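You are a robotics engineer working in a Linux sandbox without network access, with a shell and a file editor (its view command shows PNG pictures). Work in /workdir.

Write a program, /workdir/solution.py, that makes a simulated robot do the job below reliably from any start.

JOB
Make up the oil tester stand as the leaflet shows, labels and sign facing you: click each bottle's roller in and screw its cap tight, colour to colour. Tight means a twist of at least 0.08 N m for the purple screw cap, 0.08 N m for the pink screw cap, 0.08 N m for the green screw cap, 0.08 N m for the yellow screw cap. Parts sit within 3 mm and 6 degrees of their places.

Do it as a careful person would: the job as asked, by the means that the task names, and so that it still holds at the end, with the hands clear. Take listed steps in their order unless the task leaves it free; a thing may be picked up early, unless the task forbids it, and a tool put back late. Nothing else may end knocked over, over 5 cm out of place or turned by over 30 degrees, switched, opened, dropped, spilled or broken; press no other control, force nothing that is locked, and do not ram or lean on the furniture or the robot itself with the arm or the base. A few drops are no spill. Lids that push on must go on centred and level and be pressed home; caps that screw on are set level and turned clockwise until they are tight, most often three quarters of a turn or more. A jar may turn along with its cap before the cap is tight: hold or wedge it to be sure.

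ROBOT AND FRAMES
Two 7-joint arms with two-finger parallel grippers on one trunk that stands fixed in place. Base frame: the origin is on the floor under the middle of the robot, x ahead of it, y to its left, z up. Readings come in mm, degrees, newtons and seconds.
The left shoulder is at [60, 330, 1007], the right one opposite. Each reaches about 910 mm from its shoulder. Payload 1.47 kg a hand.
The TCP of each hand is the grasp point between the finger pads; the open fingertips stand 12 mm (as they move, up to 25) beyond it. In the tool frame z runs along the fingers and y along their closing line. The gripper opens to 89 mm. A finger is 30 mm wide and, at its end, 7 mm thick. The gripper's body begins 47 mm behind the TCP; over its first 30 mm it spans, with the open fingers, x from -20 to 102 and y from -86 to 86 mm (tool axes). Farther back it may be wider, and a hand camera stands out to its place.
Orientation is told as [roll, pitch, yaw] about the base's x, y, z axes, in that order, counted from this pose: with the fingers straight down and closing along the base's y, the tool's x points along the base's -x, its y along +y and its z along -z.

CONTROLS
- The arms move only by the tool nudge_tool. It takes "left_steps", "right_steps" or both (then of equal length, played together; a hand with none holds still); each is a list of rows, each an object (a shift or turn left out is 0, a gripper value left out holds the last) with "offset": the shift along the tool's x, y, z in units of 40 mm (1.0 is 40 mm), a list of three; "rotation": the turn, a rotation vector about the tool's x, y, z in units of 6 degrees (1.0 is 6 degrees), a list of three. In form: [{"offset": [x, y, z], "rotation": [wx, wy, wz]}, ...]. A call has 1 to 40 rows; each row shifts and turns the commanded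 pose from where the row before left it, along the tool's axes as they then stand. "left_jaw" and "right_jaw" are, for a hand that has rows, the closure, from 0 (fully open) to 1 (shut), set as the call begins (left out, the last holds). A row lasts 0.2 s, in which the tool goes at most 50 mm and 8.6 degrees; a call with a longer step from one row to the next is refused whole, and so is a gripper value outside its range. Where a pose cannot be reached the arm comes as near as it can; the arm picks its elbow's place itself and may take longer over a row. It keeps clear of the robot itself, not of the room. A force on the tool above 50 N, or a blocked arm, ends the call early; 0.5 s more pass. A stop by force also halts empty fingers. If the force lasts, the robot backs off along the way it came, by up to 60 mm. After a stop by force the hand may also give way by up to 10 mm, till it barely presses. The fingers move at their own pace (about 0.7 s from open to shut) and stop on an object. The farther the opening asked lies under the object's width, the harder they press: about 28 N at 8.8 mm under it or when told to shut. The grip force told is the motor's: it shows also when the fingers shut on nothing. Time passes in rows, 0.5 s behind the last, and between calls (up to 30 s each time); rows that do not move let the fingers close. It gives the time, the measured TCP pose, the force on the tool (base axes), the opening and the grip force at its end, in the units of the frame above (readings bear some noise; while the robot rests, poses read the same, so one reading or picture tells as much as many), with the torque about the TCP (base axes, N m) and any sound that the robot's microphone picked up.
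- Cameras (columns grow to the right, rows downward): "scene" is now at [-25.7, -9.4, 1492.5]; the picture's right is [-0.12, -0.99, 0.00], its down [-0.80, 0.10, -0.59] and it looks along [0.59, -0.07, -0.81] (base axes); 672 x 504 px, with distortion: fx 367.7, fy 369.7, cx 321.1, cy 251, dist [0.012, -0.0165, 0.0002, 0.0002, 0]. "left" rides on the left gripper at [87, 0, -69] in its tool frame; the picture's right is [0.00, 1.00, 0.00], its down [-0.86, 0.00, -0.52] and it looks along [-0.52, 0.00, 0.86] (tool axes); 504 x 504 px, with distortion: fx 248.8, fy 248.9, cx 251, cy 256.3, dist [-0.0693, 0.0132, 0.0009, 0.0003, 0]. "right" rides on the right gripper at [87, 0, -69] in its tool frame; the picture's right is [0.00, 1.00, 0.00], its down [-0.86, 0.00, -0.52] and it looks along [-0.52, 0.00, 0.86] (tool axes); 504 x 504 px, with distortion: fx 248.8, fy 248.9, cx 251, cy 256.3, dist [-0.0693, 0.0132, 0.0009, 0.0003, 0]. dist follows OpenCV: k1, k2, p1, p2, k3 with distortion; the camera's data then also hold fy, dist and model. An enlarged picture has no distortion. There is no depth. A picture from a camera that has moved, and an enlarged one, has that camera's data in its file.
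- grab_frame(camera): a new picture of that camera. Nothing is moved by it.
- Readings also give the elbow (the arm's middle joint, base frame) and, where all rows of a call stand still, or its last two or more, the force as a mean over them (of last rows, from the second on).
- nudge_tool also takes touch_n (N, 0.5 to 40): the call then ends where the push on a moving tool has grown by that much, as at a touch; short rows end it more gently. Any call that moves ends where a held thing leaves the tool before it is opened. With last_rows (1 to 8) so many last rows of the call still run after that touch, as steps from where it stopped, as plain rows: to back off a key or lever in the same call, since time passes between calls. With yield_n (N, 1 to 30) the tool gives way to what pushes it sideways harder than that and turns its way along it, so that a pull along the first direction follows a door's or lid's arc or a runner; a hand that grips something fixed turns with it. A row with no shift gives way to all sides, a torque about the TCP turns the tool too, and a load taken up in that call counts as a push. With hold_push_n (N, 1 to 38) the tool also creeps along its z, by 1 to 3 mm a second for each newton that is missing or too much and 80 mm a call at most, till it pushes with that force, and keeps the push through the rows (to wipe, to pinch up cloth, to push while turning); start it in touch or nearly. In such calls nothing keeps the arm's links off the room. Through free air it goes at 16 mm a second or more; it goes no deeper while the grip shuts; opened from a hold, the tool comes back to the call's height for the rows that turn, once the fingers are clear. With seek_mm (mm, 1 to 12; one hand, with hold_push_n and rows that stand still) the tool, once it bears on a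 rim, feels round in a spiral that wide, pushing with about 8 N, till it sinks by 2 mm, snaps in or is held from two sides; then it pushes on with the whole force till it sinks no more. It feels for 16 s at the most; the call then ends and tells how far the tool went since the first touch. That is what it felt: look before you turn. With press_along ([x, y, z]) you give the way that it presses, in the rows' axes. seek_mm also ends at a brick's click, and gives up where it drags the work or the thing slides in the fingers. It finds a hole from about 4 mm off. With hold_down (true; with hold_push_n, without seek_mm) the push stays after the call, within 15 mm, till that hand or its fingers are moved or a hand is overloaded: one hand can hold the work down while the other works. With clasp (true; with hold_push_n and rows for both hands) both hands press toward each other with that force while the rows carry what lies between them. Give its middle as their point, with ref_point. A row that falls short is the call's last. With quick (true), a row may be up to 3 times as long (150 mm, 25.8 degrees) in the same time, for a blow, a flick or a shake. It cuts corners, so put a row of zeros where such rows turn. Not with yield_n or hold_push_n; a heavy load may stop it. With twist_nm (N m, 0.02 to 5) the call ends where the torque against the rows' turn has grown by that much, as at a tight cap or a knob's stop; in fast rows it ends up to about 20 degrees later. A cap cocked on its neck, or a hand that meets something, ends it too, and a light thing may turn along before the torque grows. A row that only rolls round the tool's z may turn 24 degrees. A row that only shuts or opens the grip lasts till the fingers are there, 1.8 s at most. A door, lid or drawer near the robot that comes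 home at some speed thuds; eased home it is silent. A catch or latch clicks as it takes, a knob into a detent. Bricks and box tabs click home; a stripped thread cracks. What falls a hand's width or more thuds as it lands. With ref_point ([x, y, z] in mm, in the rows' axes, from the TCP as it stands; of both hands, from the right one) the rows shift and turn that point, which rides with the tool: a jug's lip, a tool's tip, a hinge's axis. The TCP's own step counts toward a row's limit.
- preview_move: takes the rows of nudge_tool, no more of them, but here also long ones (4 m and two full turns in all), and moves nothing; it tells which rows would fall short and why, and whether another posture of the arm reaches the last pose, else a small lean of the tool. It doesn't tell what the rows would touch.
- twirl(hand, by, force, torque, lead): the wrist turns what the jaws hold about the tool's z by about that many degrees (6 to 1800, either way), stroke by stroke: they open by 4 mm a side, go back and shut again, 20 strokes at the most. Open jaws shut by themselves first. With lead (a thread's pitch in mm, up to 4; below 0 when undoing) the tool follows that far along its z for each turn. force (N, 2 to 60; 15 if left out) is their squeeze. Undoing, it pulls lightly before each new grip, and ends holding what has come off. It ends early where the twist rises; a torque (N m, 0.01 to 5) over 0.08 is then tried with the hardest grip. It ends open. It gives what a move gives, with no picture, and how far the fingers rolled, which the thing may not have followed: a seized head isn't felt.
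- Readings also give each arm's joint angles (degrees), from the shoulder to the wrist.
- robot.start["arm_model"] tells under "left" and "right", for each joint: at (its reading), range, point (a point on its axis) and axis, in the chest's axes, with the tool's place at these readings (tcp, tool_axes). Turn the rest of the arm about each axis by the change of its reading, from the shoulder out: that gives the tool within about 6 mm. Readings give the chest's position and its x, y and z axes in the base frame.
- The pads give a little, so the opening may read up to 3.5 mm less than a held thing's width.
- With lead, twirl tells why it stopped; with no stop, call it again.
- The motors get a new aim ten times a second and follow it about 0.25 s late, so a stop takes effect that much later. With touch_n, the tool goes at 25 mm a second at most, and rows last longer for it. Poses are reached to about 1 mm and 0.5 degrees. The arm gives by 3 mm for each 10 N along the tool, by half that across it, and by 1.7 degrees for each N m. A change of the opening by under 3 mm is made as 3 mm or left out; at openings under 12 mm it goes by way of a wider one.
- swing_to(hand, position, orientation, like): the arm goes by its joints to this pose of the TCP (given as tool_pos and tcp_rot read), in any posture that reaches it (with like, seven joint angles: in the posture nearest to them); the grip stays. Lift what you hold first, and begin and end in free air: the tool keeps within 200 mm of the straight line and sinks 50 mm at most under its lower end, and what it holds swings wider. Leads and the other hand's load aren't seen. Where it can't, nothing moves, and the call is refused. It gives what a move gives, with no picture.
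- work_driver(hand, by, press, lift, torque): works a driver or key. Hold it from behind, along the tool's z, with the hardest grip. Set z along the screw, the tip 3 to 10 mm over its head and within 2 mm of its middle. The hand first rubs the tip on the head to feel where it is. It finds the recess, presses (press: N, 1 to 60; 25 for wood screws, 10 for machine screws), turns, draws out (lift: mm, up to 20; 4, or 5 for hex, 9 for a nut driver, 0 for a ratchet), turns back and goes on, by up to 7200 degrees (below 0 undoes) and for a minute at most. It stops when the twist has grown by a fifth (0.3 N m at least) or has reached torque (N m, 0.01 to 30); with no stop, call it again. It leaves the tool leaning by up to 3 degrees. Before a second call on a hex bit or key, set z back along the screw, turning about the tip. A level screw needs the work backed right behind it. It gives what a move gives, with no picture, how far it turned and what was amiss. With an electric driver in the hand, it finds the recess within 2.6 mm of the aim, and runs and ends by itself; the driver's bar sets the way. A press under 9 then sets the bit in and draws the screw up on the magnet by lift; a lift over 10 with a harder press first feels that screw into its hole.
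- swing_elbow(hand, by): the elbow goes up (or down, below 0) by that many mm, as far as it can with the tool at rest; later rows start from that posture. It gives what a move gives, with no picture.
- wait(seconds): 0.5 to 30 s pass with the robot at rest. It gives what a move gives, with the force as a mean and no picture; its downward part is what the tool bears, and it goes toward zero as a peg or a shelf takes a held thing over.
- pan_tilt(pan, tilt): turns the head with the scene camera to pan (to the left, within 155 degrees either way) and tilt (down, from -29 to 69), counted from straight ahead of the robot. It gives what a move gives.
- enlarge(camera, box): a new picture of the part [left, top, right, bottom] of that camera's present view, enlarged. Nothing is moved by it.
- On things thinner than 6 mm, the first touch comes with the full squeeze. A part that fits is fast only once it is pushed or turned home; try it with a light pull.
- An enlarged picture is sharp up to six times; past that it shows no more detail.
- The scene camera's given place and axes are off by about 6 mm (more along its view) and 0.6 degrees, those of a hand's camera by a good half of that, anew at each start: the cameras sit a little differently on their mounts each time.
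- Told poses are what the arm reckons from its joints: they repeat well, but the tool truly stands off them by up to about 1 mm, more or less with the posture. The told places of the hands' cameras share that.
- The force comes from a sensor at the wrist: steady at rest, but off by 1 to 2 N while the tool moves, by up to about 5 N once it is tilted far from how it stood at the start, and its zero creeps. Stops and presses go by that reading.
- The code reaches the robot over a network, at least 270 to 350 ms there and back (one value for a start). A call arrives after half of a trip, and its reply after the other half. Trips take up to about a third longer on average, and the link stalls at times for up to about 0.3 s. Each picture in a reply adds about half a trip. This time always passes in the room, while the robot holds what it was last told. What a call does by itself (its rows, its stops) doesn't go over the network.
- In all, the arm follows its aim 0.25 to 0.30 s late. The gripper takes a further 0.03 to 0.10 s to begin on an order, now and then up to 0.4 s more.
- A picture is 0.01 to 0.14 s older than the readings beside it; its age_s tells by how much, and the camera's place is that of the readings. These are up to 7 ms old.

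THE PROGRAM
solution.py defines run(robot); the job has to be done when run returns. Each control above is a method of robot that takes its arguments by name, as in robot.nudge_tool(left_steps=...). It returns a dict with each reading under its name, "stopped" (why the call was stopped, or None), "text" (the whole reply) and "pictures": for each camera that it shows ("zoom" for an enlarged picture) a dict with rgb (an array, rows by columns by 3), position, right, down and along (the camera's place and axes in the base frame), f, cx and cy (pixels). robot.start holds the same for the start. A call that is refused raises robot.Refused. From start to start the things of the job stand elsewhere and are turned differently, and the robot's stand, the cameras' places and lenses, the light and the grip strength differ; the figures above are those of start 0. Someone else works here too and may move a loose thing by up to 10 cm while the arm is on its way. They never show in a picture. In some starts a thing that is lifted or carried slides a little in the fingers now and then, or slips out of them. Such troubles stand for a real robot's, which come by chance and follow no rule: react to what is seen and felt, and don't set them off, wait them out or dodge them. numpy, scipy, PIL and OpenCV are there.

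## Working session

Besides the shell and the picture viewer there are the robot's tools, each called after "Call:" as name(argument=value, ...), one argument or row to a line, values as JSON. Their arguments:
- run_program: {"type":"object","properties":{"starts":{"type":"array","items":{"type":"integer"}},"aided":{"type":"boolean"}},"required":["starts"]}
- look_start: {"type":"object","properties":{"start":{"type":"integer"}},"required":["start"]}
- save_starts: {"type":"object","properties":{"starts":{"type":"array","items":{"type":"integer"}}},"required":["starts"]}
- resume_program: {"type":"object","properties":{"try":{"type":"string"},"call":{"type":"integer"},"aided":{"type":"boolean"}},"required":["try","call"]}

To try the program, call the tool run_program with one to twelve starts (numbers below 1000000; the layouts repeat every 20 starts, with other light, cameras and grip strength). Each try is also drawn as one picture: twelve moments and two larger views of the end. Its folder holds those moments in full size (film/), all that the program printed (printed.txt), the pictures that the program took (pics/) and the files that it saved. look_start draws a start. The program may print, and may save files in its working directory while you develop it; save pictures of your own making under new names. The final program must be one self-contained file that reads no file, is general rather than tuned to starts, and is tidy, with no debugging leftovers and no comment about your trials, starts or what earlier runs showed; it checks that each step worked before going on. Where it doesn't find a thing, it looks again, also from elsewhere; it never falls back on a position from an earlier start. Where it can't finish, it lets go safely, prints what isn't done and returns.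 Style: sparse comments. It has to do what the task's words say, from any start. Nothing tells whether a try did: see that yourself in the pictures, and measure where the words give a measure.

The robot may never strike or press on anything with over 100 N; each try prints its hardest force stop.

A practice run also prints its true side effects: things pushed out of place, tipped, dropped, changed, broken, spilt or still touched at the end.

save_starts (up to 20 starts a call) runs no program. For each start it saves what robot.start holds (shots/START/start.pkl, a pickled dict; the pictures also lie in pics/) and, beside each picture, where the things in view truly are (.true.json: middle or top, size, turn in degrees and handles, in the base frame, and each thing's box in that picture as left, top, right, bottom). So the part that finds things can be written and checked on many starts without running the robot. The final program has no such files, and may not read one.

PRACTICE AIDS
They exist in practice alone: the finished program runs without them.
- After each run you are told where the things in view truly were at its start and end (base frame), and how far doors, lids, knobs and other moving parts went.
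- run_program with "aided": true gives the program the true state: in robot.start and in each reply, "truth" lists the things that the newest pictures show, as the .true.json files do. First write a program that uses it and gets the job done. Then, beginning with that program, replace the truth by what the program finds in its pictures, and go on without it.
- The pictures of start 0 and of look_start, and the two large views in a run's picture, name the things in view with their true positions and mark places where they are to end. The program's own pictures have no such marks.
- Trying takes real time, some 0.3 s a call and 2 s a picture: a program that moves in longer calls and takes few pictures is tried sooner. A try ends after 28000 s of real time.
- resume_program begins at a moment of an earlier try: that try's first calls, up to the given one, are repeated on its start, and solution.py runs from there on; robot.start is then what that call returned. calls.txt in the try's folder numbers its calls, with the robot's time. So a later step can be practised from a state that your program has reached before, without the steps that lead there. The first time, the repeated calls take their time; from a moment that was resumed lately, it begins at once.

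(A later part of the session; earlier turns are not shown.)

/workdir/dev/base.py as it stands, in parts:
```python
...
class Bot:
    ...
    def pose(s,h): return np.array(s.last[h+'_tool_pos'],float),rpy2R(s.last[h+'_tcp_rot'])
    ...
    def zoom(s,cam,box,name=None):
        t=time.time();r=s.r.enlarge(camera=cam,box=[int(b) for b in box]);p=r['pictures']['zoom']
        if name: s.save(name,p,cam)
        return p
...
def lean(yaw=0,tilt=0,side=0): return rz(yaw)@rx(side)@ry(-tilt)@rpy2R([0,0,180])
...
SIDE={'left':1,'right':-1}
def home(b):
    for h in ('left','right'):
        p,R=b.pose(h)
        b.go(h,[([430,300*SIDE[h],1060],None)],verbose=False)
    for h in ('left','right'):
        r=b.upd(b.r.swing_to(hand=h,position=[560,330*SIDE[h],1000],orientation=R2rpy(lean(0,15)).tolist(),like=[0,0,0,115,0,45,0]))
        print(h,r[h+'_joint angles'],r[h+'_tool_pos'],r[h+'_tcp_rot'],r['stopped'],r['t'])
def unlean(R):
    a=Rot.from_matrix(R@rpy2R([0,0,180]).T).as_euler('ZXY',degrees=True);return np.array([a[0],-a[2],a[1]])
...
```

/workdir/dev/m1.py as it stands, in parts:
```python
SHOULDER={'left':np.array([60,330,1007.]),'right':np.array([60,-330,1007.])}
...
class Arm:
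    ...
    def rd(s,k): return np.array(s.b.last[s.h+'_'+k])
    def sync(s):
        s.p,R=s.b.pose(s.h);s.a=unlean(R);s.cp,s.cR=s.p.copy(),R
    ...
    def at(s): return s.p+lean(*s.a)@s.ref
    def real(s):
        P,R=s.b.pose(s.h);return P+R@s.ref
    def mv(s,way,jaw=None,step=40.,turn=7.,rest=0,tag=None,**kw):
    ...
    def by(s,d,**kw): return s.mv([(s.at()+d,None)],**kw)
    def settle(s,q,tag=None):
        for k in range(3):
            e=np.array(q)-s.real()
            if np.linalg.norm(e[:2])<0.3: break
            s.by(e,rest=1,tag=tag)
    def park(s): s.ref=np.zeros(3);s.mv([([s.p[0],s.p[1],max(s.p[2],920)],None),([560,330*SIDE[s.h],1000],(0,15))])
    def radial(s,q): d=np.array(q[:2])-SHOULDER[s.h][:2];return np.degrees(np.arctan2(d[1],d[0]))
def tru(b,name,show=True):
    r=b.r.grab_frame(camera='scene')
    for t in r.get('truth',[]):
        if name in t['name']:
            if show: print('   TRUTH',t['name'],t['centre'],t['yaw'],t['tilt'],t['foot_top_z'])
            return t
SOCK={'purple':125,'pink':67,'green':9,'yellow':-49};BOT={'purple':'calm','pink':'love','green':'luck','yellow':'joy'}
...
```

```bash
cd /workdir && sed -n 108,116p runs/024_start1/calls.txt; cat > dev/e7.py <<'E'
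def run(robot):
    b=Bot(robot);A=Arm(b,'left');A.sync();A.ref=np.array([0,0,25.]);g=A.at()
    A.mv([],jaw=0,rest=4,tag='grip');A.by([0,0,-15],step=1,touch_n=10,tag='down');tru(b,'sign');g[2]=A.real()[2]
    for dx,side in((0,0),(0.8,-0.3),(1.6,-0.6),(-0.8,0.3)):
        A.mv([(g+[dx,0,0.5],(-90,55,side))],rest=1);A.mv([],jaw=0,rest=4);A.by([0,0,-5],step=1,touch_n=2,tag='set');tru(b,'sign')
        A.mv([],jaw=13,rest=3);robot.wait(seconds=2);tru(b,'sign')
    A.mv([],jaw=26,rest=3);robot.wait(seconds=2);tru(b,'sign')
    A.mv([],jaw=0,rest=4);A.mv([(g+[2,0,0.5],(-90,55,-0.6))],rest=1,tag='back');A.mv([],jaw=30,rest=3);robot.wait(seconds=2);tru(b,'sign')
    A.by([-20,0,40]);A.mv([(A.at()+[-10,-45,0],(-20,31,0))]);A.mv([],jaw=60,rest=2);b.zoom('left',[126,60,378,312],'top')
E
cat dev/base.py dev/m1.py dev/e7.py | grep -v "^        print(h,r\[h" > solution.py
```

```text
108 185.3 s nudge_tool
109 186.7 s nudge_tool
110 187.1 s grab_frame
111 189.3 s nudge_tool
112 189.8 s grab_frame
113 192.0 s nudge_tool
114 192.4 s grab_frame
115 194.2 s nudge_tool
116 194.6 s grab_frame
```

Call:
resume_program(
  try="024_start1",
  call=113,
  aided=true,
)

```text
start 1: the program ran to its end; ended at 261 s after 43 calls; force stops 0; side effects: none; picture: runs/025_start1/film.png
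truly, at the start (base frame, mm): calm blend bottle middle [732.0, -200.0, 787.0], turned -76.0 degrees; love blend bottle middle [735.0, -275.0, 787.0], turned -112.0 degrees; luck blend bottle middle [732.0, 220.0, 787.0], turned -99.0 degrees; joy blend bottle middle [735.0, 295.0, 787.0], turned -63.0 degrees; oil sign middle [809.0, 255.0, 813.0], turned -90.0 degrees; scent strip holder middle [802.0, -235.0, 788.0], turned 0.0 degrees; purple roller middle [602.0, 225.0, 764.0], turned 0.0 degrees; purple screw cap middle [665.0, -270.0, 766.0], turned 0.0 degrees; pink roller middle [602.0, -260.0, 764.0], turned 0.0 degrees; pink screw cap middle [665.0, 220.0, 766.0], turned 0.0 degrees; green roller middle [602.0, -205.0, 764.0], turned 0.0 degrees; green screw cap middle [665.0, 290.0, 766.0], turned 0.0 degrees; yellow roller middle [602.0, 280.0, 764.0], turned 0.0 degrees; yellow screw cap middle [665.0, -200.0, 766.0], turned 0.0 degrees; door middle [0.0, -672.0, 999.0], turned to 0.0 degrees (shut 0.0, open 100.0)
truly, at the end (base frame, mm): calm blend bottle middle [719.0, 125.0, 797.0], turned -90.0 degrees; love blend bottle middle [719.0, 67.0, 797.0], turned -90.0 degrees; luck blend bottle middle [720.0, 8.0, 797.0], turned -90.0 degrees; joy blend bottle middle [719.0, -50.0, 797.0], turned -90.0 degrees; oil sign middle [776.0, 39.0, 825.0], turned -90.0 degrees; scent strip holder middle [732.0, -107.0, 804.0], turned 75.0 degrees; purple screw cap middle [665.0, -270.0, 766.0], turned 0.0 degrees; pink roller middle [602.0, -260.0, 764.0], turned 0.0 degrees; pink screw cap middle [665.0, 220.0, 766.0], turned 0.0 degrees; green roller middle [602.0, -205.0, 764.0], turned 0.0 degrees; green screw cap middle [665.0, 290.0, 766.0],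 turned 0.0 degrees; yellow screw cap middle [665.0, -200.0, 766.0], turned 0.0 degrees; tester stand middle [737.0, 10.0, 764.0], turned -90.0 degrees; oil work board middle [702.0, 10.0, 753.0], turned -90.0 degrees; oil stand leaflet middle [1036.0, 113.0, 873.0], turned -82.0 degrees
truly, parts that move: door turns from 0 (shut) to 100 (open) degrees: 0 at the start, 0 to 0 on the way, 0 at the end
l grip t193.7 ref[777.   85.2 882.8] e[0. 0. 0.] a[-89.7  54.7   0.5] F[ 0.7 -0.1 -0.7] T[-0.12  0.11 -0.13] w1.9  
l down t197.0 ref[777.2  85.1 882.8] e[0.2 0.  0. ] a[-89.8  54.9   0.7] F[ 0.4  0.  -0.4] T[-0.14  0.17 -0.14] w1.9 in row 12 (left hand): the force on the tool changed by as much as  
   TRUTH oil sign [777.0, 39.0, 826.0] -90.0 0 [763.0, 888.0]
l set t202.3 ref[777.2  85.  882.8] e[ 0.2 -0.2  0. ] a[-90.3  54.9   0.2] F[ 1.   0.1 -0.3] T[-0.11  0.1  -0.14] w1.9 in row 4 (left hand): the force on the tool changed by as much as w 
   TRUTH oil sign [777.0, 39.0, 826.0] -90.0 0 [763.0, 888.0]
   TRUTH oil sign [775.0, 39.0, 825.0] -90.0 3 [763.0, 888.0]
l set t212.9 ref[778.   85.1 883.2] e[ 0.3 -0.1  0. ] a[-90.3  55.   -0.3] F[ 1.1 -0.1 -0.8] T[-0.2   0.09 -0.14] w1.9 in row 4 (left hand): the force on the tool changed by as much as w 
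   TRUTH oil sign [778.0, 39.0, 825.0] -90.0 0 [763.0, 888.0]
   TRUTH oil sign [775.0, 39.0, 825.0] -90.0 2 [763.0, 888.0]
l set t223.6 ref[778.5  85.4 883.2] e[-0.1  0.2  0. ] a[-90.3  55.1  -0.4] F[ 1.1 -0.5 -0.9] T[-0.22  0.15 -0.17] w1.9 in row 3 (left hand): the force on the tool changed by as much as w 
   TRUTH oil sign [778.0, 39.0, 826.0] -90.0 1 [763.0, 888.0]
   TRUTH oil sign [777.0, 39.0, 825.0] -90.0 0 [763.0, 888.0]
l set t234.1 ref[776.1  84.8 883.3] e[-0.  -0.4  0. ] a[-90.3  55.1   0.6] F[ 1.2 -0.2 -0.4] T[-0.15  0.1  -0.15] w1.9 in row 4 (left hand): the force on the tool changed by as much as w 
   TRUTH oil sign [777.0, 39.0, 825.0] -90.0 1 [763.0, 888.0]
   TRUTH oil sign [774.0, 39.0, 825.0] -90.0 3 [763.0, 888.0]
   TRUTH oil sign [774.0, 39.0, 825.0] -90.0 3 [763.0, 888.0]
l back t248.5 ref[778.9  85.  882.9] e[-0.1 -0.2 -0.5] a[-90.3  55.1  -0.5] F[ 1.1 -0.2 -1.2] T[-0.14  0.17 -0.19] w1.9  
   TRUTH oil sign [776.0, 39.0, 825.0] -90.0 2 [763.0, 888.0]
```

```bash
cd /workdir && cat > dev/e7.py <<'E'
def run(robot):
    b=Bot(robot);A=Arm(b,'left');A.sync();A.ref=np.array([0,0,25.]);g=np.array([777.,85,883])
    for bias,side in((0,1),(-1,1),(-2,1),(-3,1),(0,0.5),(-1,0.5),(-2,0.5),(-3,0.5),(-2,0),(-4,0),(1,1),(-1,1.5)):
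        q=g+[-120*np.radians(side),0,0]
        A.mv([(q,(-90,55,side))]);A.mv([],jaw=0,rest=4);A.mv([(q+[0,0,4],None),(q+[bias,0,4],None)],step=2,rest=1);f=A.rd('force');A.by([0,0,-9],step=1,touch_n=3);x=A.real()[0];a=unlean(b.pose('left')[1])[2]
        A.mv([],jaw=24,rest=3);robot.wait(seconds=2);t=tru(b,'sign',False);print(bias,side,round(x,1),round(a,1),f,t['centre'],t['tilt'])
E
cat dev/base.py dev/m1.py dev/e7.py | grep -v "^        print(h,r\[h" > solution.py
```

```text
(no output)
```

Call:
resume_program(
  try="024_start1",
  call=115,
  aided=true,
)

```text
start 1: the program ran to its end; ended at 346 s after 84 calls; force stops 0; side effects: none; picture: runs/026_start1/film.png
truly, at the start (base frame, mm): calm blend bottle middle [732.0, -200.0, 787.0], turned -76.0 degrees; love blend bottle middle [735.0, -275.0, 787.0], turned -112.0 degrees; luck blend bottle middle [732.0, 220.0, 787.0], turned -99.0 degrees; joy blend bottle middle [735.0, 295.0, 787.0], turned -63.0 degrees; oil sign middle [809.0, 255.0, 813.0], turned -90.0 degrees; scent strip holder middle [802.0, -235.0, 788.0], turned 0.0 degrees; purple roller middle [602.0, 225.0, 764.0], turned 0.0 degrees; purple screw cap middle [665.0, -270.0, 766.0], turned 0.0 degrees; pink roller middle [602.0, -260.0, 764.0], turned 0.0 degrees; pink screw cap middle [665.0, 220.0, 766.0], turned 0.0 degrees; green roller middle [602.0, -205.0, 764.0], turned 0.0 degrees; green screw cap middle [665.0, 290.0, 766.0], turned 0.0 degrees; yellow roller middle [602.0, 280.0, 764.0], turned 0.0 degrees; yellow screw cap middle [665.0, -200.0, 766.0], turned 0.0 degrees; door middle [0.0, -672.0, 999.0], turned to 0.0 degrees (shut 0.0, open 100.0)
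truly, at the end (base frame, mm): calm blend bottle middle [719.0, 125.0, 797.0], turned -90.0 degrees; love blend bottle middle [719.0, 67.0, 797.0], turned -90.0 degrees; luck blend bottle middle [720.0, 8.0, 797.0], turned -90.0 degrees; joy blend bottle middle [719.0, -50.0, 797.0], turned -90.0 degrees; oil sign middle [775.0, 39.0, 825.0], turned -90.0 degrees; scent strip holder middle [732.0, -107.0, 804.0], turned 75.0 degrees; purple screw cap middle [665.0, -270.0, 766.0], turned 0.0 degrees; pink roller middle [602.0, -260.0, 764.0], turned 0.0 degrees; pink screw cap middle [665.0, 220.0, 766.0], turned 0.0 degrees; green roller middle [602.0, -205.0, 764.0], turned 0.0 degrees; green screw cap middle [665.0, 290.0, 766.0], turned 0.0 degrees; yellow screw cap middle [665.0, -200.0, 766.0], turned 0.0 degrees; tester stand middle [737.0, 10.0, 764.0], turned -90.0 degrees; oil work board middle [702.0, 10.0, 753.0], turned -90.0 degrees; oil stand leaflet middle [1036.0, 113.0, 873.0], turned -82.0 degrees; moon t-shirt middle [785.0, 531.0, 775.0], its own corners (two of the hem, then the upper outer ends) [[810.0, 471.0, 741.0], [763.0, 522.0, 741.0], [797.0, 635.0, 742.0], [825.0, 555.0, 741.0]], the middle of its top edge [806.0, 547.0, 817.0], 17% lying open
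truly, parts that move: door turns from 0 (shut) to 100 (open) degrees: 0 at the start, 0 to 0 on the way, 0 at the end
0 1 774.8 1.0 [ 1.2  0.  -1.2] [774.0, 40.0, 825.0] 3
-1 1 774.3 1.0 [ 1.6 -0.3 -1.1] [776.0, 39.0, 825.0] 1
-2 1 773.7 1.0 [ 1.8 -0.2 -1.4] [775.0, 40.0, 825.0] 1
-3 1 773.1 1.1 [ 1.8  0.1 -1.2] [775.0, 39.0, 825.0] 2
0 0.5 776.0 0.6 [ 1.2 -0.4 -1.5] [779.0, 39.0, 825.0] 1
-1 0.5 775.6 0.6 [ 1.2 -0.2 -1.8] [777.0, 39.0, 825.0] 0
-2 0.5 774.9 0.6 [ 1.2  0.3 -1.5] [775.0, 39.0, 825.0] 1
-3 0.5 774.5 0.6 [ 1.6  0.1 -1.2] [781.0, 39.0, 825.0] 4
-2 0 775.8 0.1 [ 1.3 -0.2 -1.6] [782.0, 39.0, 825.0] 5
-4 0 774.5 0.2 [ 2.2  0.1 -1.4] [775.0, 39.0, 825.0] 2
1 1 775.9 1.0 [ 0.2  0.1 -1. ] [776.0, 39.0, 825.0] 1
-1 1.5 773.7 1.5 [ 1.2 -0.1 -1.7] [775.0, 39.0, 825.0] 2
```

```bash
cd /workdir
cat > dev/e8.py <<'E'
def stretch(h,q,a,ref):
    R=lean(*a);F=np.array(q)-R@ref-247*R[:,2]-SHOULDER[h];al=F@R[:,2];return np.hypot(al,np.sqrt(F@F-al*al)-76)
def truth(b):
    return {t['name']:t for t in b.r.grab_frame(camera='scene').get('truth',[])}
def get(b,name):
    for n,t in truth(b).items():
        if name in n: return t
def short(t): return None if t is None else (t['centre'],t['yaw'],t['tilt'])
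def carry(b,arms,name,ref,dz,tilt,jaw,square,to,yaw_to):
    for k in range(4):
        t=get(b,name)
        if t is None or t['tilt']>20: print('SKIP',name,short(t));return
        x,y,_=t['centre'];A=arms['left' if y>0 else 'right'];A.ref=np.array(ref,float);g=np.array([x,y,t['foot_top_z'][0]+dz]);yaw=t['yaw']+90 if square else 0
        if abs(yaw)>70: print('SKIP yaw',name,short(t));return
        T=tilt(A) if callable(tilt) else tilt
        A.mv([([x-40,y,910],(yaw,T)),(g+[0,0,50],None)],jaw=jaw);t2=get(b,name)
        if t2 and np.linalg.norm(np.array(t2['centre'])-t['centre'])>2: print('MOVED',name,b.last['t'],short(t),short(t2));A.park();continue
        A.settle(g+[0,0,50]);A.by([0,0,-50],step=15,rest=1);A.mv([],jaw=0,rest=3)
        if A.rd('gripper_width')<8: print('EMPTY',name,short(t),short(get(b,name)));A.mv([],jaw=jaw,rest=2);A.park();continue
        tg=b.last['t'];q=np.array(to,float);z=max(q[2]+8,835+dz+8)
        r=A.by([0,0,25],step=8)
        if not r['stopped']: r=A.mv([([x,y,z],None),([q[0],q[1],z],(yaw_to(A,T),T)),(q,None)],step=30,rest=1)
        if r['stopped']:
            print('STOP',name,round(b.last['t']-tg,1),A.real().round(),r['stopped'][8:60],'from',short(t),'to',short(get(b,name)));A.mv([],jaw=jaw,rest=2);A.park();continue
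        A.settle(q);t3=get(b,name)
        if t3:
            d=np.array([t3['centre'][0],t3['centre'][1],t3['foot_top_z'][0]+dz])-A.real()
            if np.linalg.norm(d)>2.2 or t3['tilt']>2: print('SLID',name,d.round(1),t3['tilt'],A.rd('gripper_width'));A.by(-d,rest=1)
        return A
def run(robot):
    b=Bot(robot);home(b);arms={h:Arm(b,h) for h in SIDE};t0=truth(b);have={}
    for col in SOCK:
        A=have[col]=carry(b,arms,BOT[col],[0,0,12],54,31,42,True,[719,SOCK[col],779+54+6],lambda A,T:0)
        if A: A.by([0,0,-35],step=3,touch_n=5);A.mv([],jaw=40,rest=3);A.by([0,0,70]);A.park()
    for col in SOCK:
        if not have[col]: continue
        q=[719,SOCK[col],858]
        A=have[col]=carry(b,arms,col+' roller',[-6,0,20],18.5,lambda A:next(T for T in range(15,40,2) if stretch(A.h,q,(A.radial(q),T),A.ref)<630),24,False,q,lambda A,T:A.radial(q))
        if A:
            A.by([0,0,-20],step=1.5,touch_n=3);p=A.real();r=A.by([0,0,-25]-3*lean(A.a[0],90)[:,2],step=1.5,touch_n=18)
            if 'snap' not in r['text']: print('NOSNAP',col,p.round(1),A.real().round(1),r['stopped'],short(get(b,col+' roller')))
            A.mv([(p+[0,0,-1],None)],step=5,rest=1);A.mv([],jaw=28,rest=3);A.by([0,0,40]);A.park()
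    for col in SOCK:
        if not have[col]: continue
        q=np.array([719,SOCK[col],880.]);half=lambda A,T:60 if T<20 else 45
        A=carry(b,arms,col+' screw',[0,0,12],24,lambda A:next(T for T in range(15,45,2) if stretch(A.h,q,(A.radial(q)+half(A,T),T),A.ref)<634),36,False,q,lambda A,T:A.radial(q)+half(A,T))
        if A:
            A.by([0,0,-40],step=2,touch_n=3);q=A.at();y0,T,_=A.a;h=half(A,T);tot=0;z0=q[2]
            for k in range(12):
                A.mv([(q+[0,0,-2.5],None)],step=1);r=A.mv([(q+[0,0,-2.5-h/60],(y0-2*h,T))],turn=6,twist_nm=0.08);tot+=y0-A.a[0];q[2]=A.real()[2]
                if r['stopped']: break
                A.mv([(q,None)]);A.mv([],jaw=32,rest=2);A.mv([(None,(y0,T))],turn=8);A.mv([],jaw=0,rest=3)
            y1=A.a[0];r=A.mv([(None,(y1-28,T))],turn=1.5,twist_nm=0.2)
            print(col[:2],int(T),int(tot),int(y1-A.a[0]),round(z0-q[2],1),'S' if r['stopped'] else A.rd('torque')[2],r.get('heard') or '',end=' | ')
            A.mv([],jaw=34,rest=3);A.by([0,0,40]);A.park()
    A=carry(b,arms,'holder',[0,0,14],43,35,48,False,[732,-108,828],lambda A,T:75)
    if A: A.by([0,0,-40],step=3,touch_n=5);A.mv([],jaw=44,rest=3);A.by([0,-20,70]);A.park()
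    print(int(b.last['t']))
E
cat dev/base.py dev/m1.py dev/e8.py | grep -v "^        print(h,r\[h" > solution.py
```

```text
(no output)
```

Call:
run_program(
  starts=[0,4,5,6,7,8,9,10],
  aided=true,
)

```text
start 0: the program ran to its end; ended at 641 s after 299 calls; force stops 0; side effects: none; picture: runs/027_start0/film.png
truly, at the start (base frame, mm): calm blend bottle middle [732.0, -200.0, 787.0], turned -76.0 degrees; love blend bottle middle [735.0, -275.0, 787.0], turned -112.0 degrees; luck blend bottle middle [732.0, 220.0, 787.0], turned -99.0 degrees; joy blend bottle middle [735.0, 295.0, 787.0], turned -63.0 degrees; oil sign middle [809.0, 255.0, 813.0], turned -90.0 degrees; scent strip holder middle [802.0, -235.0, 788.0], turned 0.0 degrees; purple roller middle [602.0, 225.0, 764.0], turned 0.0 degrees; purple screw cap middle [665.0, -270.0, 766.0], turned 0.0 degrees; pink roller middle [602.0, -260.0, 764.0], turned 0.0 degrees; pink screw cap middle [665.0, 220.0, 766.0], turned 0.0 degrees; green roller middle [602.0, -205.0, 764.0], turned 0.0 degrees; green screw cap middle [665.0, 290.0, 766.0], turned 0.0 degrees; yellow roller middle [602.0, 280.0, 764.0], turned 0.0 degrees; yellow screw cap middle [665.0, -200.0, 766.0], turned 0.0 degrees; door middle [0.0, -672.0, 999.0], turned to 0.0 degrees (shut 0.0, open 100.0)
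truly, at the end (base frame, mm): calm blend bottle middle [719.0, 125.0, 797.0], turned -93.0 degrees; love blend bottle middle [719.0, 67.0, 797.0], turned -93.0 degrees; luck blend bottle middle [719.0, 9.0, 797.0], turned -93.0 degrees; joy blend bottle middle [719.0, -49.0, 797.0], turned -93.0 degrees; oil sign middle [810.0, 255.0, 813.0], turned -90.0 degrees; scent strip holder middle [732.0, -107.0, 804.0], turned 109.0 degrees; purple roller middle [719.0, 125.0, 839.0], turned -20.0 degrees; purple screw cap middle [719.0, 125.0, 843.0], turned -101.0 degrees; pink roller middle [719.0, 67.0, 839.0], turned 28.0 degrees; pink screw cap middle [719.0, 67.0, 842.0], turned 16.0 degrees; green roller middle [719.0, 9.0, 839.0], turned 24.0 degrees; green screw cap middle [719.0, 9.0, 844.0], turned -97.0 degrees; yellow roller middle [719.0, -49.0, 839.0], turned -32.0 degrees; yellow screw cap middle [719.0, -49.0, 839.0], turned 81.0 degrees; moon t-shirt middle [785.0, 531.0, 775.0], its own corners (two of the hem, then the upper outer ends) [[810.0, 471.0, 741.0], [763.0, 522.0, 741.0], [797.0, 635.0, 742.0], [825.0, 555.0, 741.0]], the middle of its top edge [806.0, 547.0, 817.0], 17% lying open; oil work board middle [702.0, 10.0, 753.0], turned -90.0 degrees
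truly, parts that move: door turns from 0 (shut) to 100 (open) degrees: 0 at the start, 0 to 0 on the way, 0 at the end
pu 37 152 28 1.3 -0.07  | pi 15 355 28 4.0 0.01  | gr 17 102 28 0.9 0.01  | ye 15 712 14 6.0 S  | STOP holder 4.0 [ 783. -199.  886.] in row 7 (right hand): the held thing left the tool; from ([802.0, -235.0, 788.0], 0.0, 0) to ([795.0, -224.0, 788.0], 33.0, 0)
640

start 4: the program ran to its end; ended at 677 s after 322 calls; force stops 0; side effects: none; picture: runs/027_start4/film.png
truly, at the start (base frame, mm): calm blend bottle middle [732.0, -200.0, 787.0], turned -76.0 degrees; love blend bottle middle [735.0, -275.0, 787.0], turned -112.0 degrees; luck blend bottle middle [732.0, 220.0, 787.0], turned -99.0 degrees; joy blend bottle middle [735.0, 295.0, 787.0], turned -63.0 degrees; oil sign middle [809.0, 255.0, 813.0], turned -90.0 degrees; scent strip holder middle [802.0, -235.0, 788.0], turned 0.0 degrees; purple roller middle [602.0, 225.0, 764.0], turned 0.0 degrees; purple screw cap middle [665.0, -270.0, 766.0], turned 0.0 degrees; pink roller middle [602.0, -260.0, 764.0], turned 0.0 degrees; pink screw cap middle [665.0, 220.0, 766.0], turned 0.0 degrees; green roller middle [602.0, -205.0, 764.0], turned 0.0 degrees; green screw cap middle [665.0, 290.0, 766.0], turned 0.0 degrees; yellow roller middle [602.0, 280.0, 764.0], turned 0.0 degrees; yellow screw cap middle [665.0, -200.0, 766.0], turned 0.0 degrees; moon t-shirt middle [785.0, 531.0, 775.0], its own corners (two of the hem, then the upper outer ends) [[810.0, 471.0, 741.0], [763.0, 522.0, 741.0], [797.0, 635.0, 742.0], [825.0, 555.0, 741.0]], the middle of its top edge [806.0, 547.0, 817.0], 17% lying open; oil work board middle [702.0, 10.0, 753.0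], turned -90.0 degrees
truly, at the end (base frame, mm): calm blend bottle middle [720.0, 125.0, 797.0], turned -92.0 degrees; love blend bottle middle [720.0, 67.0, 797.0], turned -93.0 degrees; luck blend bottle middle [720.0, 9.0, 797.0], turned -92.0 degrees; joy blend bottle middle [720.0, -49.0, 797.0], turned -93.0 degrees; oil sign middle [810.0, 255.0, 813.0], turned -90.0 degrees; scent strip holder middle [733.0, -108.0, 804.0], turned 75.0 degrees; purple roller middle [720.0, 125.0, 839.0], turned -19.0 degrees; purple screw cap middle [720.0, 125.0, 844.0], turned 25.0 degrees; pink screw cap middle [720.0, 67.0, 839.0], turned 35.0 degrees; green screw cap middle [720.0, 9.0, 839.0], turned 32.0 degrees; yellow roller middle [720.0, -49.0, 839.0], turned -33.0 degrees; yellow screw cap middle [720.0, -49.0, 839.0], turned 80.0 degrees; moon t-shirt middle [785.0, 531.0, 775.0], its own corners (two of the hem, then the upper outer ends) [[810.0, 471.0, 741.0], [763.0, 522.0, 741.0], [797.0, 635.0, 742.0], [825.0, 555.0, 741.0]], the middle of its top edge [806.0, 547.0, 817.0], 17% lying open; oil work board middle [702.0, 10.0, 753.0], turned -90.0 degrees; tester stand middle [738.0, 10.0, 764.0], turned -90.0 degrees
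SLID joy [ 0.9  0.  -2.1] 0 26.1
SLID green roller [ 0.   0.1 -0.5] 3 14.7
SLID purple screw [-0.6 -1.6 -0.6] 4 22.8
pu 37 26 28 0.1 0.02  | pi 15 717 8 6.5 S  | gr 17 719 5 5.3 S  | SLID yellow screw [ 0.2 -0.5  1.9] 3 22.8
ye 15 705 19 4.6 S  | 677

start 5: the program ran to its end; ended at 727 s after 333 calls; force stops 0; side effects: none; picture: runs/027_start5/film.png
truly, at the start (base frame, mm): calm blend bottle middle [732.0, -200.0, 787.0], turned -76.0 degrees; love blend bottle middle [735.0, -275.0, 787.0], turned -112.0 degrees; luck blend bottle middle [732.0, 220.0, 787.0], turned -99.0 degrees; joy blend bottle middle [735.0, 295.0, 787.0], turned -63.0 degrees; oil sign middle [809.0, 255.0, 813.0], turned -90.0 degrees; scent strip holder middle [802.0, -235.0, 788.0], turned 0.0 degrees; purple roller middle [602.0, 225.0, 764.0], turned 0.0 degrees; purple screw cap middle [665.0, -270.0, 766.0], turned 0.0 degrees; pink roller middle [602.0, -260.0, 764.0], turned 0.0 degrees; pink screw cap middle [665.0, 220.0, 766.0], turned 0.0 degrees; green roller middle [602.0, -205.0, 764.0], turned 0.0 degrees; green screw cap middle [665.0, 290.0, 766.0], turned 0.0 degrees; yellow roller middle [602.0, 280.0, 764.0], turned 0.0 degrees; yellow screw cap middle [665.0, -200.0, 766.0], turned 0.0 degrees; oil work board middle [702.0, 10.0, 753.0], turned -90.0 degrees; tester stand middle [737.0, 10.0, 764.0], turned -90.0 degrees
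truly, at the end (base frame, mm): calm blend bottle middle [720.0, 125.0, 797.0], turned -91.0 degrees; love blend bottle middle [720.0, 67.0, 797.0], turned -92.0 degrees; luck blend bottle middle [720.0, 9.0, 797.0], turned -92.0 degrees; joy blend bottle middle [720.0, -49.0, 797.0], turned -92.0 degrees; oil sign middle [810.0, 255.0, 813.0], turned -90.0 degrees; scent strip holder middle [732.0, -108.0, 804.0], turned 75.0 degrees; purple roller middle [720.0, 125.0, 839.0], turned -18.0 degrees; purple screw cap middle [720.0, 125.0, 845.0], turned 10.0 degrees; pink screw cap middle [720.0, 67.0, 839.0], turned 36.0 degrees; green screw cap middle [720.0, 9.0, 839.0], turned 31.0 degrees; yellow roller middle [720.0, -49.0, 839.0], turned -32.0 degrees; yellow screw cap middle [720.0, -49.0, 839.0], turned 80.0 degrees; moon t-shirt middle [785.0, 531.0, 775.0], its own corners (two of the hem, then the upper outer ends) [[810.0, 471.0, 741.0], [763.0, 522.0, 741.0], [797.0, 635.0, 742.0], [825.0, 555.0, 741.0]], the middle of its top edge [806.0, 547.0, 817.0], 17% lying open; oil work board middle [702.0, 10.0, 753.0], turned -90.0 degrees; tester stand middle [738.0, 10.0, 764.0], turned -90.0 degrees
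pu 37 41 28 3.7 0.11  | pi 15 706 17 9.1 S  | gr 17 705 18 6.9 S  | ye 15 711 14 8.1 S  | 726

start 6: the program ran to its end; ended at 717 s after 346 calls; force stops 0; side effects: none; picture: runs/027_start6/film.png
truly, at the start (base frame, mm): calm blend bottle middle [732.0, -200.0, 787.0], turned -76.0 degrees; love blend bottle middle [735.0, -275.0, 787.0], turned -112.0 degrees; luck blend bottle middle [732.0, 220.0, 787.0], turned -99.0 degrees; joy blend bottle middle [735.0, 295.0, 787.0], turned -63.0 degrees; oil sign middle [809.0, 255.0, 813.0], turned -90.0 degrees; scent strip holder middle [802.0, -235.0, 788.0], turned 0.0 degrees; purple roller middle [602.0, 225.0, 764.0], turned 0.0 degrees; purple screw cap middle [665.0, -270.0, 766.0], turned 0.0 degrees; pink roller middle [602.0, -260.0, 764.0], turned 0.0 degrees; pink screw cap middle [665.0, 220.0, 766.0], turned 0.0 degrees; green roller middle [602.0, -205.0, 764.0], turned 0.0 degrees; green screw cap middle [665.0, 290.0, 766.0], turned 0.0 degrees; yellow roller middle [602.0, 280.0, 764.0], turned 0.0 degrees; yellow screw cap middle [665.0, -200.0, 766.0], turned 0.0 degrees; door middle [0.0, -672.0, 999.0], turned to 0.0 degrees (shut 0.0, open 100.0)
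truly, at the end (base frame, mm): calm blend bottle middle [720.0, 125.0, 797.0], turned -92.0 degrees; love blend bottle middle [720.0, 67.0, 797.0], turned -93.0 degrees; luck blend bottle middle [720.0, 9.0, 797.0], turned -93.0 degrees; joy blend bottle middle [720.0, -49.0, 797.0], turned -92.0 degrees; oil sign middle [810.0, 255.0, 813.0], turned -90.0 degrees; scent strip holder middle [733.0, -109.0, 804.0], turned 75.0 degrees; purple roller middle [720.0, 125.0, 839.0], turned -21.0 degrees; purple screw cap middle [720.0, 125.0, 840.0], turned -83.0 degrees; pink roller middle [720.0, 67.0, 839.0], turned 28.0 degrees; pink screw cap middle [720.0, 67.0, 841.0], turned -102.0 degrees; green roller middle [720.0, 9.0, 839.0], turned 25.0 degrees; green screw cap middle [720.0, 9.0, 842.0], turned 35.0 degrees; yellow roller middle [720.0, -49.0, 839.0], turned -56.0 degrees; yellow screw cap middle [720.0, -49.0, 839.0], turned -43.0 degrees; moon t-shirt middle [785.0, 531.0, 775.0], its own corners (two of the hem, then the upper outer ends) [[810.0, 471.0, 741.0], [763.0, 522.0, 741.0], [797.0, 635.0, 742.0], [825.0, 555.0, 741.0]], the middle of its top edge [806.0, 547.0, 817.0], 17% lying open; oil work board middle [702.0, 10.0, 753.0], turned -90.0 degrees
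truly, parts that move: door turns from 0 (shut) to 100 (open) degrees: 0 at the start, 0 to 0 on the way, 0 at the end
SLID green roller [-0.9 -1.9 -0.7] 2 14.8
MOVED purple screw 267.6 ([665.0, -270.0, 766.0], 0.0, 0) ([752.0, -279.0, 766.0], -1.0, 0)
pu 37 493 28 4.8 -0.05  | pi 15 473 28 4.0 0.03  | gr 17 332 28 2.5 0.04  | ye 15 828 16 14.6 S  | 716

start 7: the program ran to its end; ended at 810 s after 377 calls; force stops 0; side effects: none; picture: runs/027_start7/film.png
truly, at the start (base frame, mm): calm blend bottle middle [732.0, -200.0, 787.0], turned -76.0 degrees; love blend bottle middle [735.0, -275.0, 787.0], turned -112.0 degrees; luck blend bottle middle [732.0, 220.0, 787.0], turned -99.0 degrees; joy blend bottle middle [735.0, 295.0, 787.0], turned -63.0 degrees; oil sign middle [809.0, 255.0, 813.0], turned -90.0 degrees; scent strip holder middle [802.0, -235.0, 788.0], turned 0.0 degrees; purple roller middle [602.0, 225.0, 764.0], turned 0.0 degrees; purple screw cap middle [665.0, -270.0, 766.0], turned 0.0 degrees; pink roller middle [602.0, -260.0, 764.0], turned 0.0 degrees; pink screw cap middle [665.0, 220.0, 766.0], turned 0.0 degrees; green roller middle [602.0, -205.0, 764.0], turned 0.0 degrees; green screw cap middle [665.0, 290.0, 766.0], turned 0.0 degrees; yellow roller middle [602.0, 280.0, 764.0], turned 0.0 degrees; yellow screw cap middle [665.0, -200.0, 766.0], turned 0.0 degrees; oil work board middle [702.0, 10.0, 753.0], turned -90.0 degrees; tester stand middle [737.0, 10.0, 764.0], turned -90.0 degrees
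truly, at the end (base frame, mm): calm blend bottle middle [720.0, 125.0, 797.0], turned -92.0 degrees; love blend bottle middle [720.0, 67.0, 797.0], turned -93.0 degrees; luck blend bottle middle [719.0, 9.0, 797.0], turned -93.0 degrees; joy blend bottle middle [719.0, -49.0, 797.0], turned -93.0 degrees; oil sign middle [810.0, 255.0, 813.0], turned -90.0 degrees; scent strip holder middle [732.0, -107.0, 804.0], turned 75.0 degrees; purple roller middle [720.0, 125.0, 839.0], turned -20.0 degrees; purple screw cap middle [720.0, 125.0, 839.0], turned 77.0 degrees; pink screw cap middle [720.0, 67.0, 839.0], turned 35.0 degrees; green screw cap middle [719.0, 9.0, 839.0], turned 31.0 degrees; yellow roller middle [719.0, -49.0, 839.0], turned -33.0 degrees; yellow screw cap middle [719.0, -49.0, 839.0], turned 81.0 degrees; moon t-shirt middle [785.0, 531.0, 775.0], its own corners (two of the hem, then the upper outer ends) [[810.0, 471.0, 741.0], [763.0, 522.0, 741.0], [797.0, 635.0, 742.0], [825.0, 555.0, 741.0]], the middle of its top edge [806.0, 547.0, 817.0], 17% lying open; oil work board middle [702.0, 10.0, 753.0], turned -90.0 degrees; tester stand middle [738.0, 10.0, 764.0], turned -90.0 degrees
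SLID purple screw [-1.1 -0.2  1.4] 4 22.8
pu 37 709 14 1.9 S  | pi 15 712 14 5.7 S  | gr 17 705 18 4.0 S  | ye 15 711 14 7.8 S  | 809

start 8: the program ran to its end; ended at 647 s after 295 calls; force stops 0; side effects: none; picture: runs/027_start8/film.png
truly, at the start (base frame, mm): calm blend bottle middle [732.0, -200.0, 787.0], turned -76.0 degrees; love blend bottle middle [735.0, -275.0, 787.0], turned -112.0 degrees; luck blend bottle middle [732.0, 220.0, 787.0], turned -99.0 degrees; joy blend bottle middle [735.0, 295.0, 787.0], turned -63.0 degrees; oil sign middle [809.0, 255.0, 813.0], turned -90.0 degrees; scent strip holder middle [802.0, -235.0, 788.0], turned 0.0 degrees; purple roller middle [602.0, 225.0, 764.0], turned 0.0 degrees; purple screw cap middle [665.0, -270.0, 766.0], turned 0.0 degrees; pink roller middle [602.0, -260.0, 764.0], turned 0.0 degrees; pink screw cap middle [665.0, 220.0, 766.0], turned 0.0 degrees; green roller middle [602.0, -205.0, 764.0], turned 0.0 degrees; green screw cap middle [665.0, 290.0, 766.0], turned 0.0 degrees; yellow roller middle [602.0, 280.0, 764.0], turned 0.0 degrees; yellow screw cap middle [665.0, -200.0, 766.0], turned 0.0 degrees; door middle [0.0, -672.0, 999.0], turned to 0.0 degrees (shut 0.0, open 100.0)
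truly, at the end (base frame, mm): calm blend bottle middle [759.0, -248.0, 762.0], turned 136.0 degrees; love blend bottle middle [719.0, 67.0, 797.0], turned -93.0 degrees; luck blend bottle middle [719.0, 9.0, 797.0], turned -93.0 degrees; joy blend bottle middle [719.0, -49.0, 797.0], turned -93.0 degrees; oil sign middle [810.0, 255.0, 813.0], turned -90.0 degrees; scent strip holder middle [732.0, -107.0, 804.0], turned 75.0 degrees; purple roller middle [602.0, 225.0, 764.0], turned 0.0 degrees; purple screw cap middle [665.0, -270.0, 766.0], turned 0.0 degrees; pink roller middle [719.0, 67.0, 839.0], turned 29.0 degrees; pink screw cap middle [719.0, 67.0, 839.0], turned 36.0 degrees; green roller middle [719.0, 9.0, 839.0], turned 24.0 degrees; green screw cap middle [719.0, 9.0, 839.0], turned 32.0 degrees; yellow roller middle [719.0, -49.0, 839.0], turned -33.0 degrees; yellow screw cap middle [719.0, -49.0, 839.0], turned -40.0 degrees; moon t-shirt middle [785.0, 531.0, 775.0], its own corners (two of the hem, then the upper outer ends) [[810.0, 471.0, 741.0], [763.0, 522.0, 741.0], [797.0, 635.0, 742.0], [825.0, 555.0, 741.0]], the middle of its top edge [806.0, 547.0, 817.0], 17% lying open; oil work board middle [702.0, 10.0, 753.0], turned -90.0 degrees
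truly, parts that move: door turns from 0 (shut) to 100 (open) degrees: 0 at the start, 0 to 0 on the way, 0 at the end
STOP calm 3.7 [ 730. -152.  897.] in row 5 (right hand): the held thing left the tool; from ([732.0, -200.0, 787.0], -76.0, 0) to ([759.0, -248.0, 762.0], 139.0, 90)
SKIP calm ([759.0, -248.0, 762.0], 139.0, 90)
pi 15 704 19 6.7 S  | SLID green screw [-0.   0.2  1.1] 3 22.9
gr 17 709 14 7.2 S  | ye 15 830 15 8.1 S  | 646

start 9: the program ran to its end; ended at 731 s after 338 calls; force stops 0; side effects: none; picture: runs/027_start9/film.png
truly, at the start (base frame, mm): calm blend bottle middle [732.0, -200.0, 787.0], turned -76.0 degrees; love blend bottle middle [735.0, -275.0, 787.0], turned -112.0 degrees; luck blend bottle middle [732.0, 220.0, 787.0], turned -99.0 degrees; joy blend bottle middle [735.0, 295.0, 787.0], turned -63.0 degrees; oil sign middle [809.0, 255.0, 813.0], turned -90.0 degrees; scent strip holder middle [802.0, -235.0, 788.0], turned 0.0 degrees; purple roller middle [602.0, 225.0, 764.0], turned 0.0 degrees; purple screw cap middle [665.0, -270.0, 766.0], turned 0.0 degrees; pink roller middle [602.0, -260.0, 764.0], turned 0.0 degrees; pink screw cap middle [665.0, 220.0, 766.0], turned 0.0 degrees; green roller middle [602.0, -205.0, 764.0], turned 0.0 degrees; green screw cap middle [665.0, 290.0, 766.0], turned 0.0 degrees; yellow roller middle [602.0, 280.0, 764.0], turned 0.0 degrees; yellow screw cap middle [665.0, -200.0, 766.0], turned 0.0 degrees; oil work board middle [702.0, 10.0, 753.0], turned -90.0 degrees; tester stand middle [737.0, 10.0, 764.0], turned -90.0 degrees
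truly, at the end (base frame, mm): calm blend bottle middle [720.0, 125.0, 797.0], turned -93.0 degrees; love blend bottle middle [720.0, 67.0, 797.0], turned -92.0 degrees; luck blend bottle middle [720.0, 9.0, 797.0], turned -92.0 degrees; joy blend bottle middle [720.0, -49.0, 797.0], turned -92.0 degrees; oil sign middle [810.0, 255.0, 813.0], turned -90.0 degrees; scent strip holder middle [733.0, -108.0, 804.0], turned 75.0 degrees; purple roller middle [720.0, 125.0, 839.0], turned -20.0 degrees; purple screw cap middle [720.0, 125.0, 844.0], turned -14.0 degrees; pink roller middle [720.0, 67.0, 839.0], turned 29.0 degrees; pink screw cap middle [720.0, 67.0, 839.0], turned 36.0 degrees; green roller middle [720.0, 9.0, 839.0], turned 5.0 degrees; green screw cap middle [720.0, 9.0, 839.0], turned 32.0 degrees; yellow roller middle [720.0, -49.0, 839.0], turned -32.0 degrees; yellow screw cap middle [720.0, -49.0, 839.0], turned -40.0 degrees; moon t-shirt middle [785.0, 531.0, 775.0], its own corners (two of the hem, then the upper outer ends) [[810.0, 471.0, 741.0], [763.0, 522.0, 741.0], [797.0, 635.0, 742.0], [825.0, 555.0, 741.0]], the middle of its top edge [806.0, 547.0, 817.0], 17% lying open; oil work board middle [702.0, 10.0, 753.0], turned -90.0 degrees
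SLID calm [  0.8   0.1 -19.8] 1 26.0
SLID yellow roller [-0.6  1.  -0.1] 3 14.9
pu 37 64 28 0.5 -0.01  | pi 15 714 10 9.7 S  | gr 17 712 11 7.1 S  | ye 15 825 20 5.7 S  | 731

start 10: the program ran to its end; ended at 807 s after 380 calls; force stops 0; side effects: none; picture: runs/027_start10/film.png
truly, at the start (base frame, mm): calm blend bottle middle [732.0, -200.0, 787.0], turned -76.0 degrees; love blend bottle middle [735.0, -275.0, 787.0], turned -112.0 degrees; luck blend bottle middle [732.0, 220.0, 787.0], turned -99.0 degrees; joy blend bottle middle [735.0, 295.0, 787.0], turned -63.0 degrees; oil sign middle [809.0, 255.0, 813.0], turned -90.0 degrees; scent strip holder middle [802.0, -235.0, 788.0], turned 0.0 degrees; purple roller middle [602.0, 225.0, 764.0], turned 0.0 degrees; purple screw cap middle [665.0, -270.0, 766.0], turned 0.0 degrees; pink roller middle [602.0, -260.0, 764.0], turned 0.0 degrees; pink screw cap middle [665.0, 220.0, 766.0], turned 0.0 degrees; green roller middle [602.0, -205.0, 764.0], turned 0.0 degrees; green screw cap middle [665.0, 290.0, 766.0], turned 0.0 degrees; yellow roller middle [602.0, 280.0, 764.0], turned 0.0 degrees; yellow screw cap middle [665.0, -200.0, 766.0], turned 0.0 degrees; oil work board middle [702.0, 10.0, 753.0], turned -90.0 degrees; tester stand middle [737.0, 10.0, 764.0], turned -90.0 degrees
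truly, at the end (base frame, mm): calm blend bottle middle [720.0, 125.0, 797.0], turned -93.0 degrees; love blend bottle middle [720.0, 67.0, 797.0], turned -92.0 degrees; luck blend bottle middle [720.0, 9.0, 797.0], turned -92.0 degrees; joy blend bottle middle [720.0, -50.0, 797.0], turned -92.0 degrees; oil sign middle [810.0, 255.0, 813.0], turned -90.0 degrees; scent strip holder middle [733.0, -109.0, 804.0], turned 75.0 degrees; purple roller middle [720.0, 125.0, 839.0], turned 8.0 degrees; purple screw cap middle [720.0, 125.0, 839.0], turned 77.0 degrees; pink screw cap middle [720.0, 67.0, 839.0], turned 36.0 degrees; green screw cap middle [720.0, 9.0, 839.0], turned 32.0 degrees; yellow roller middle [720.0, -50.0, 839.0], turned -33.0 degrees; yellow screw cap middle [720.0, -50.0, 839.0], turned 80.0 degrees; moon t-shirt middle [785.0, 531.0, 775.0], its own corners (two of the hem, then the upper outer ends) [[810.0, 471.0, 741.0], [763.0, 522.0, 741.0], [797.0, 635.0, 742.0], [825.0, 555.0, 741.0]], the middle of its top edge [806.0, 547.0, 817.0], 17% lying open; oil work board middle [702.0, 10.0, 753.0], turned -90.0 degrees; tester stand middle [738.0, 10.0, 764.0], turned -90.0 degrees
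SLID pink roller [0.5 0.1 0.3] 3 14.8
pu 37 716 7 11.6 S  | SLID pink screw [ 0.8  2.4 -0.3] 1 22.9
pi 15 705 19 6.8 S  | SLID green screw [ 0.8  2.2 -0.8] 1 22.9
gr 17 708 16 6.4 S  | ye 15 711 13 9.4 S  | 806
```

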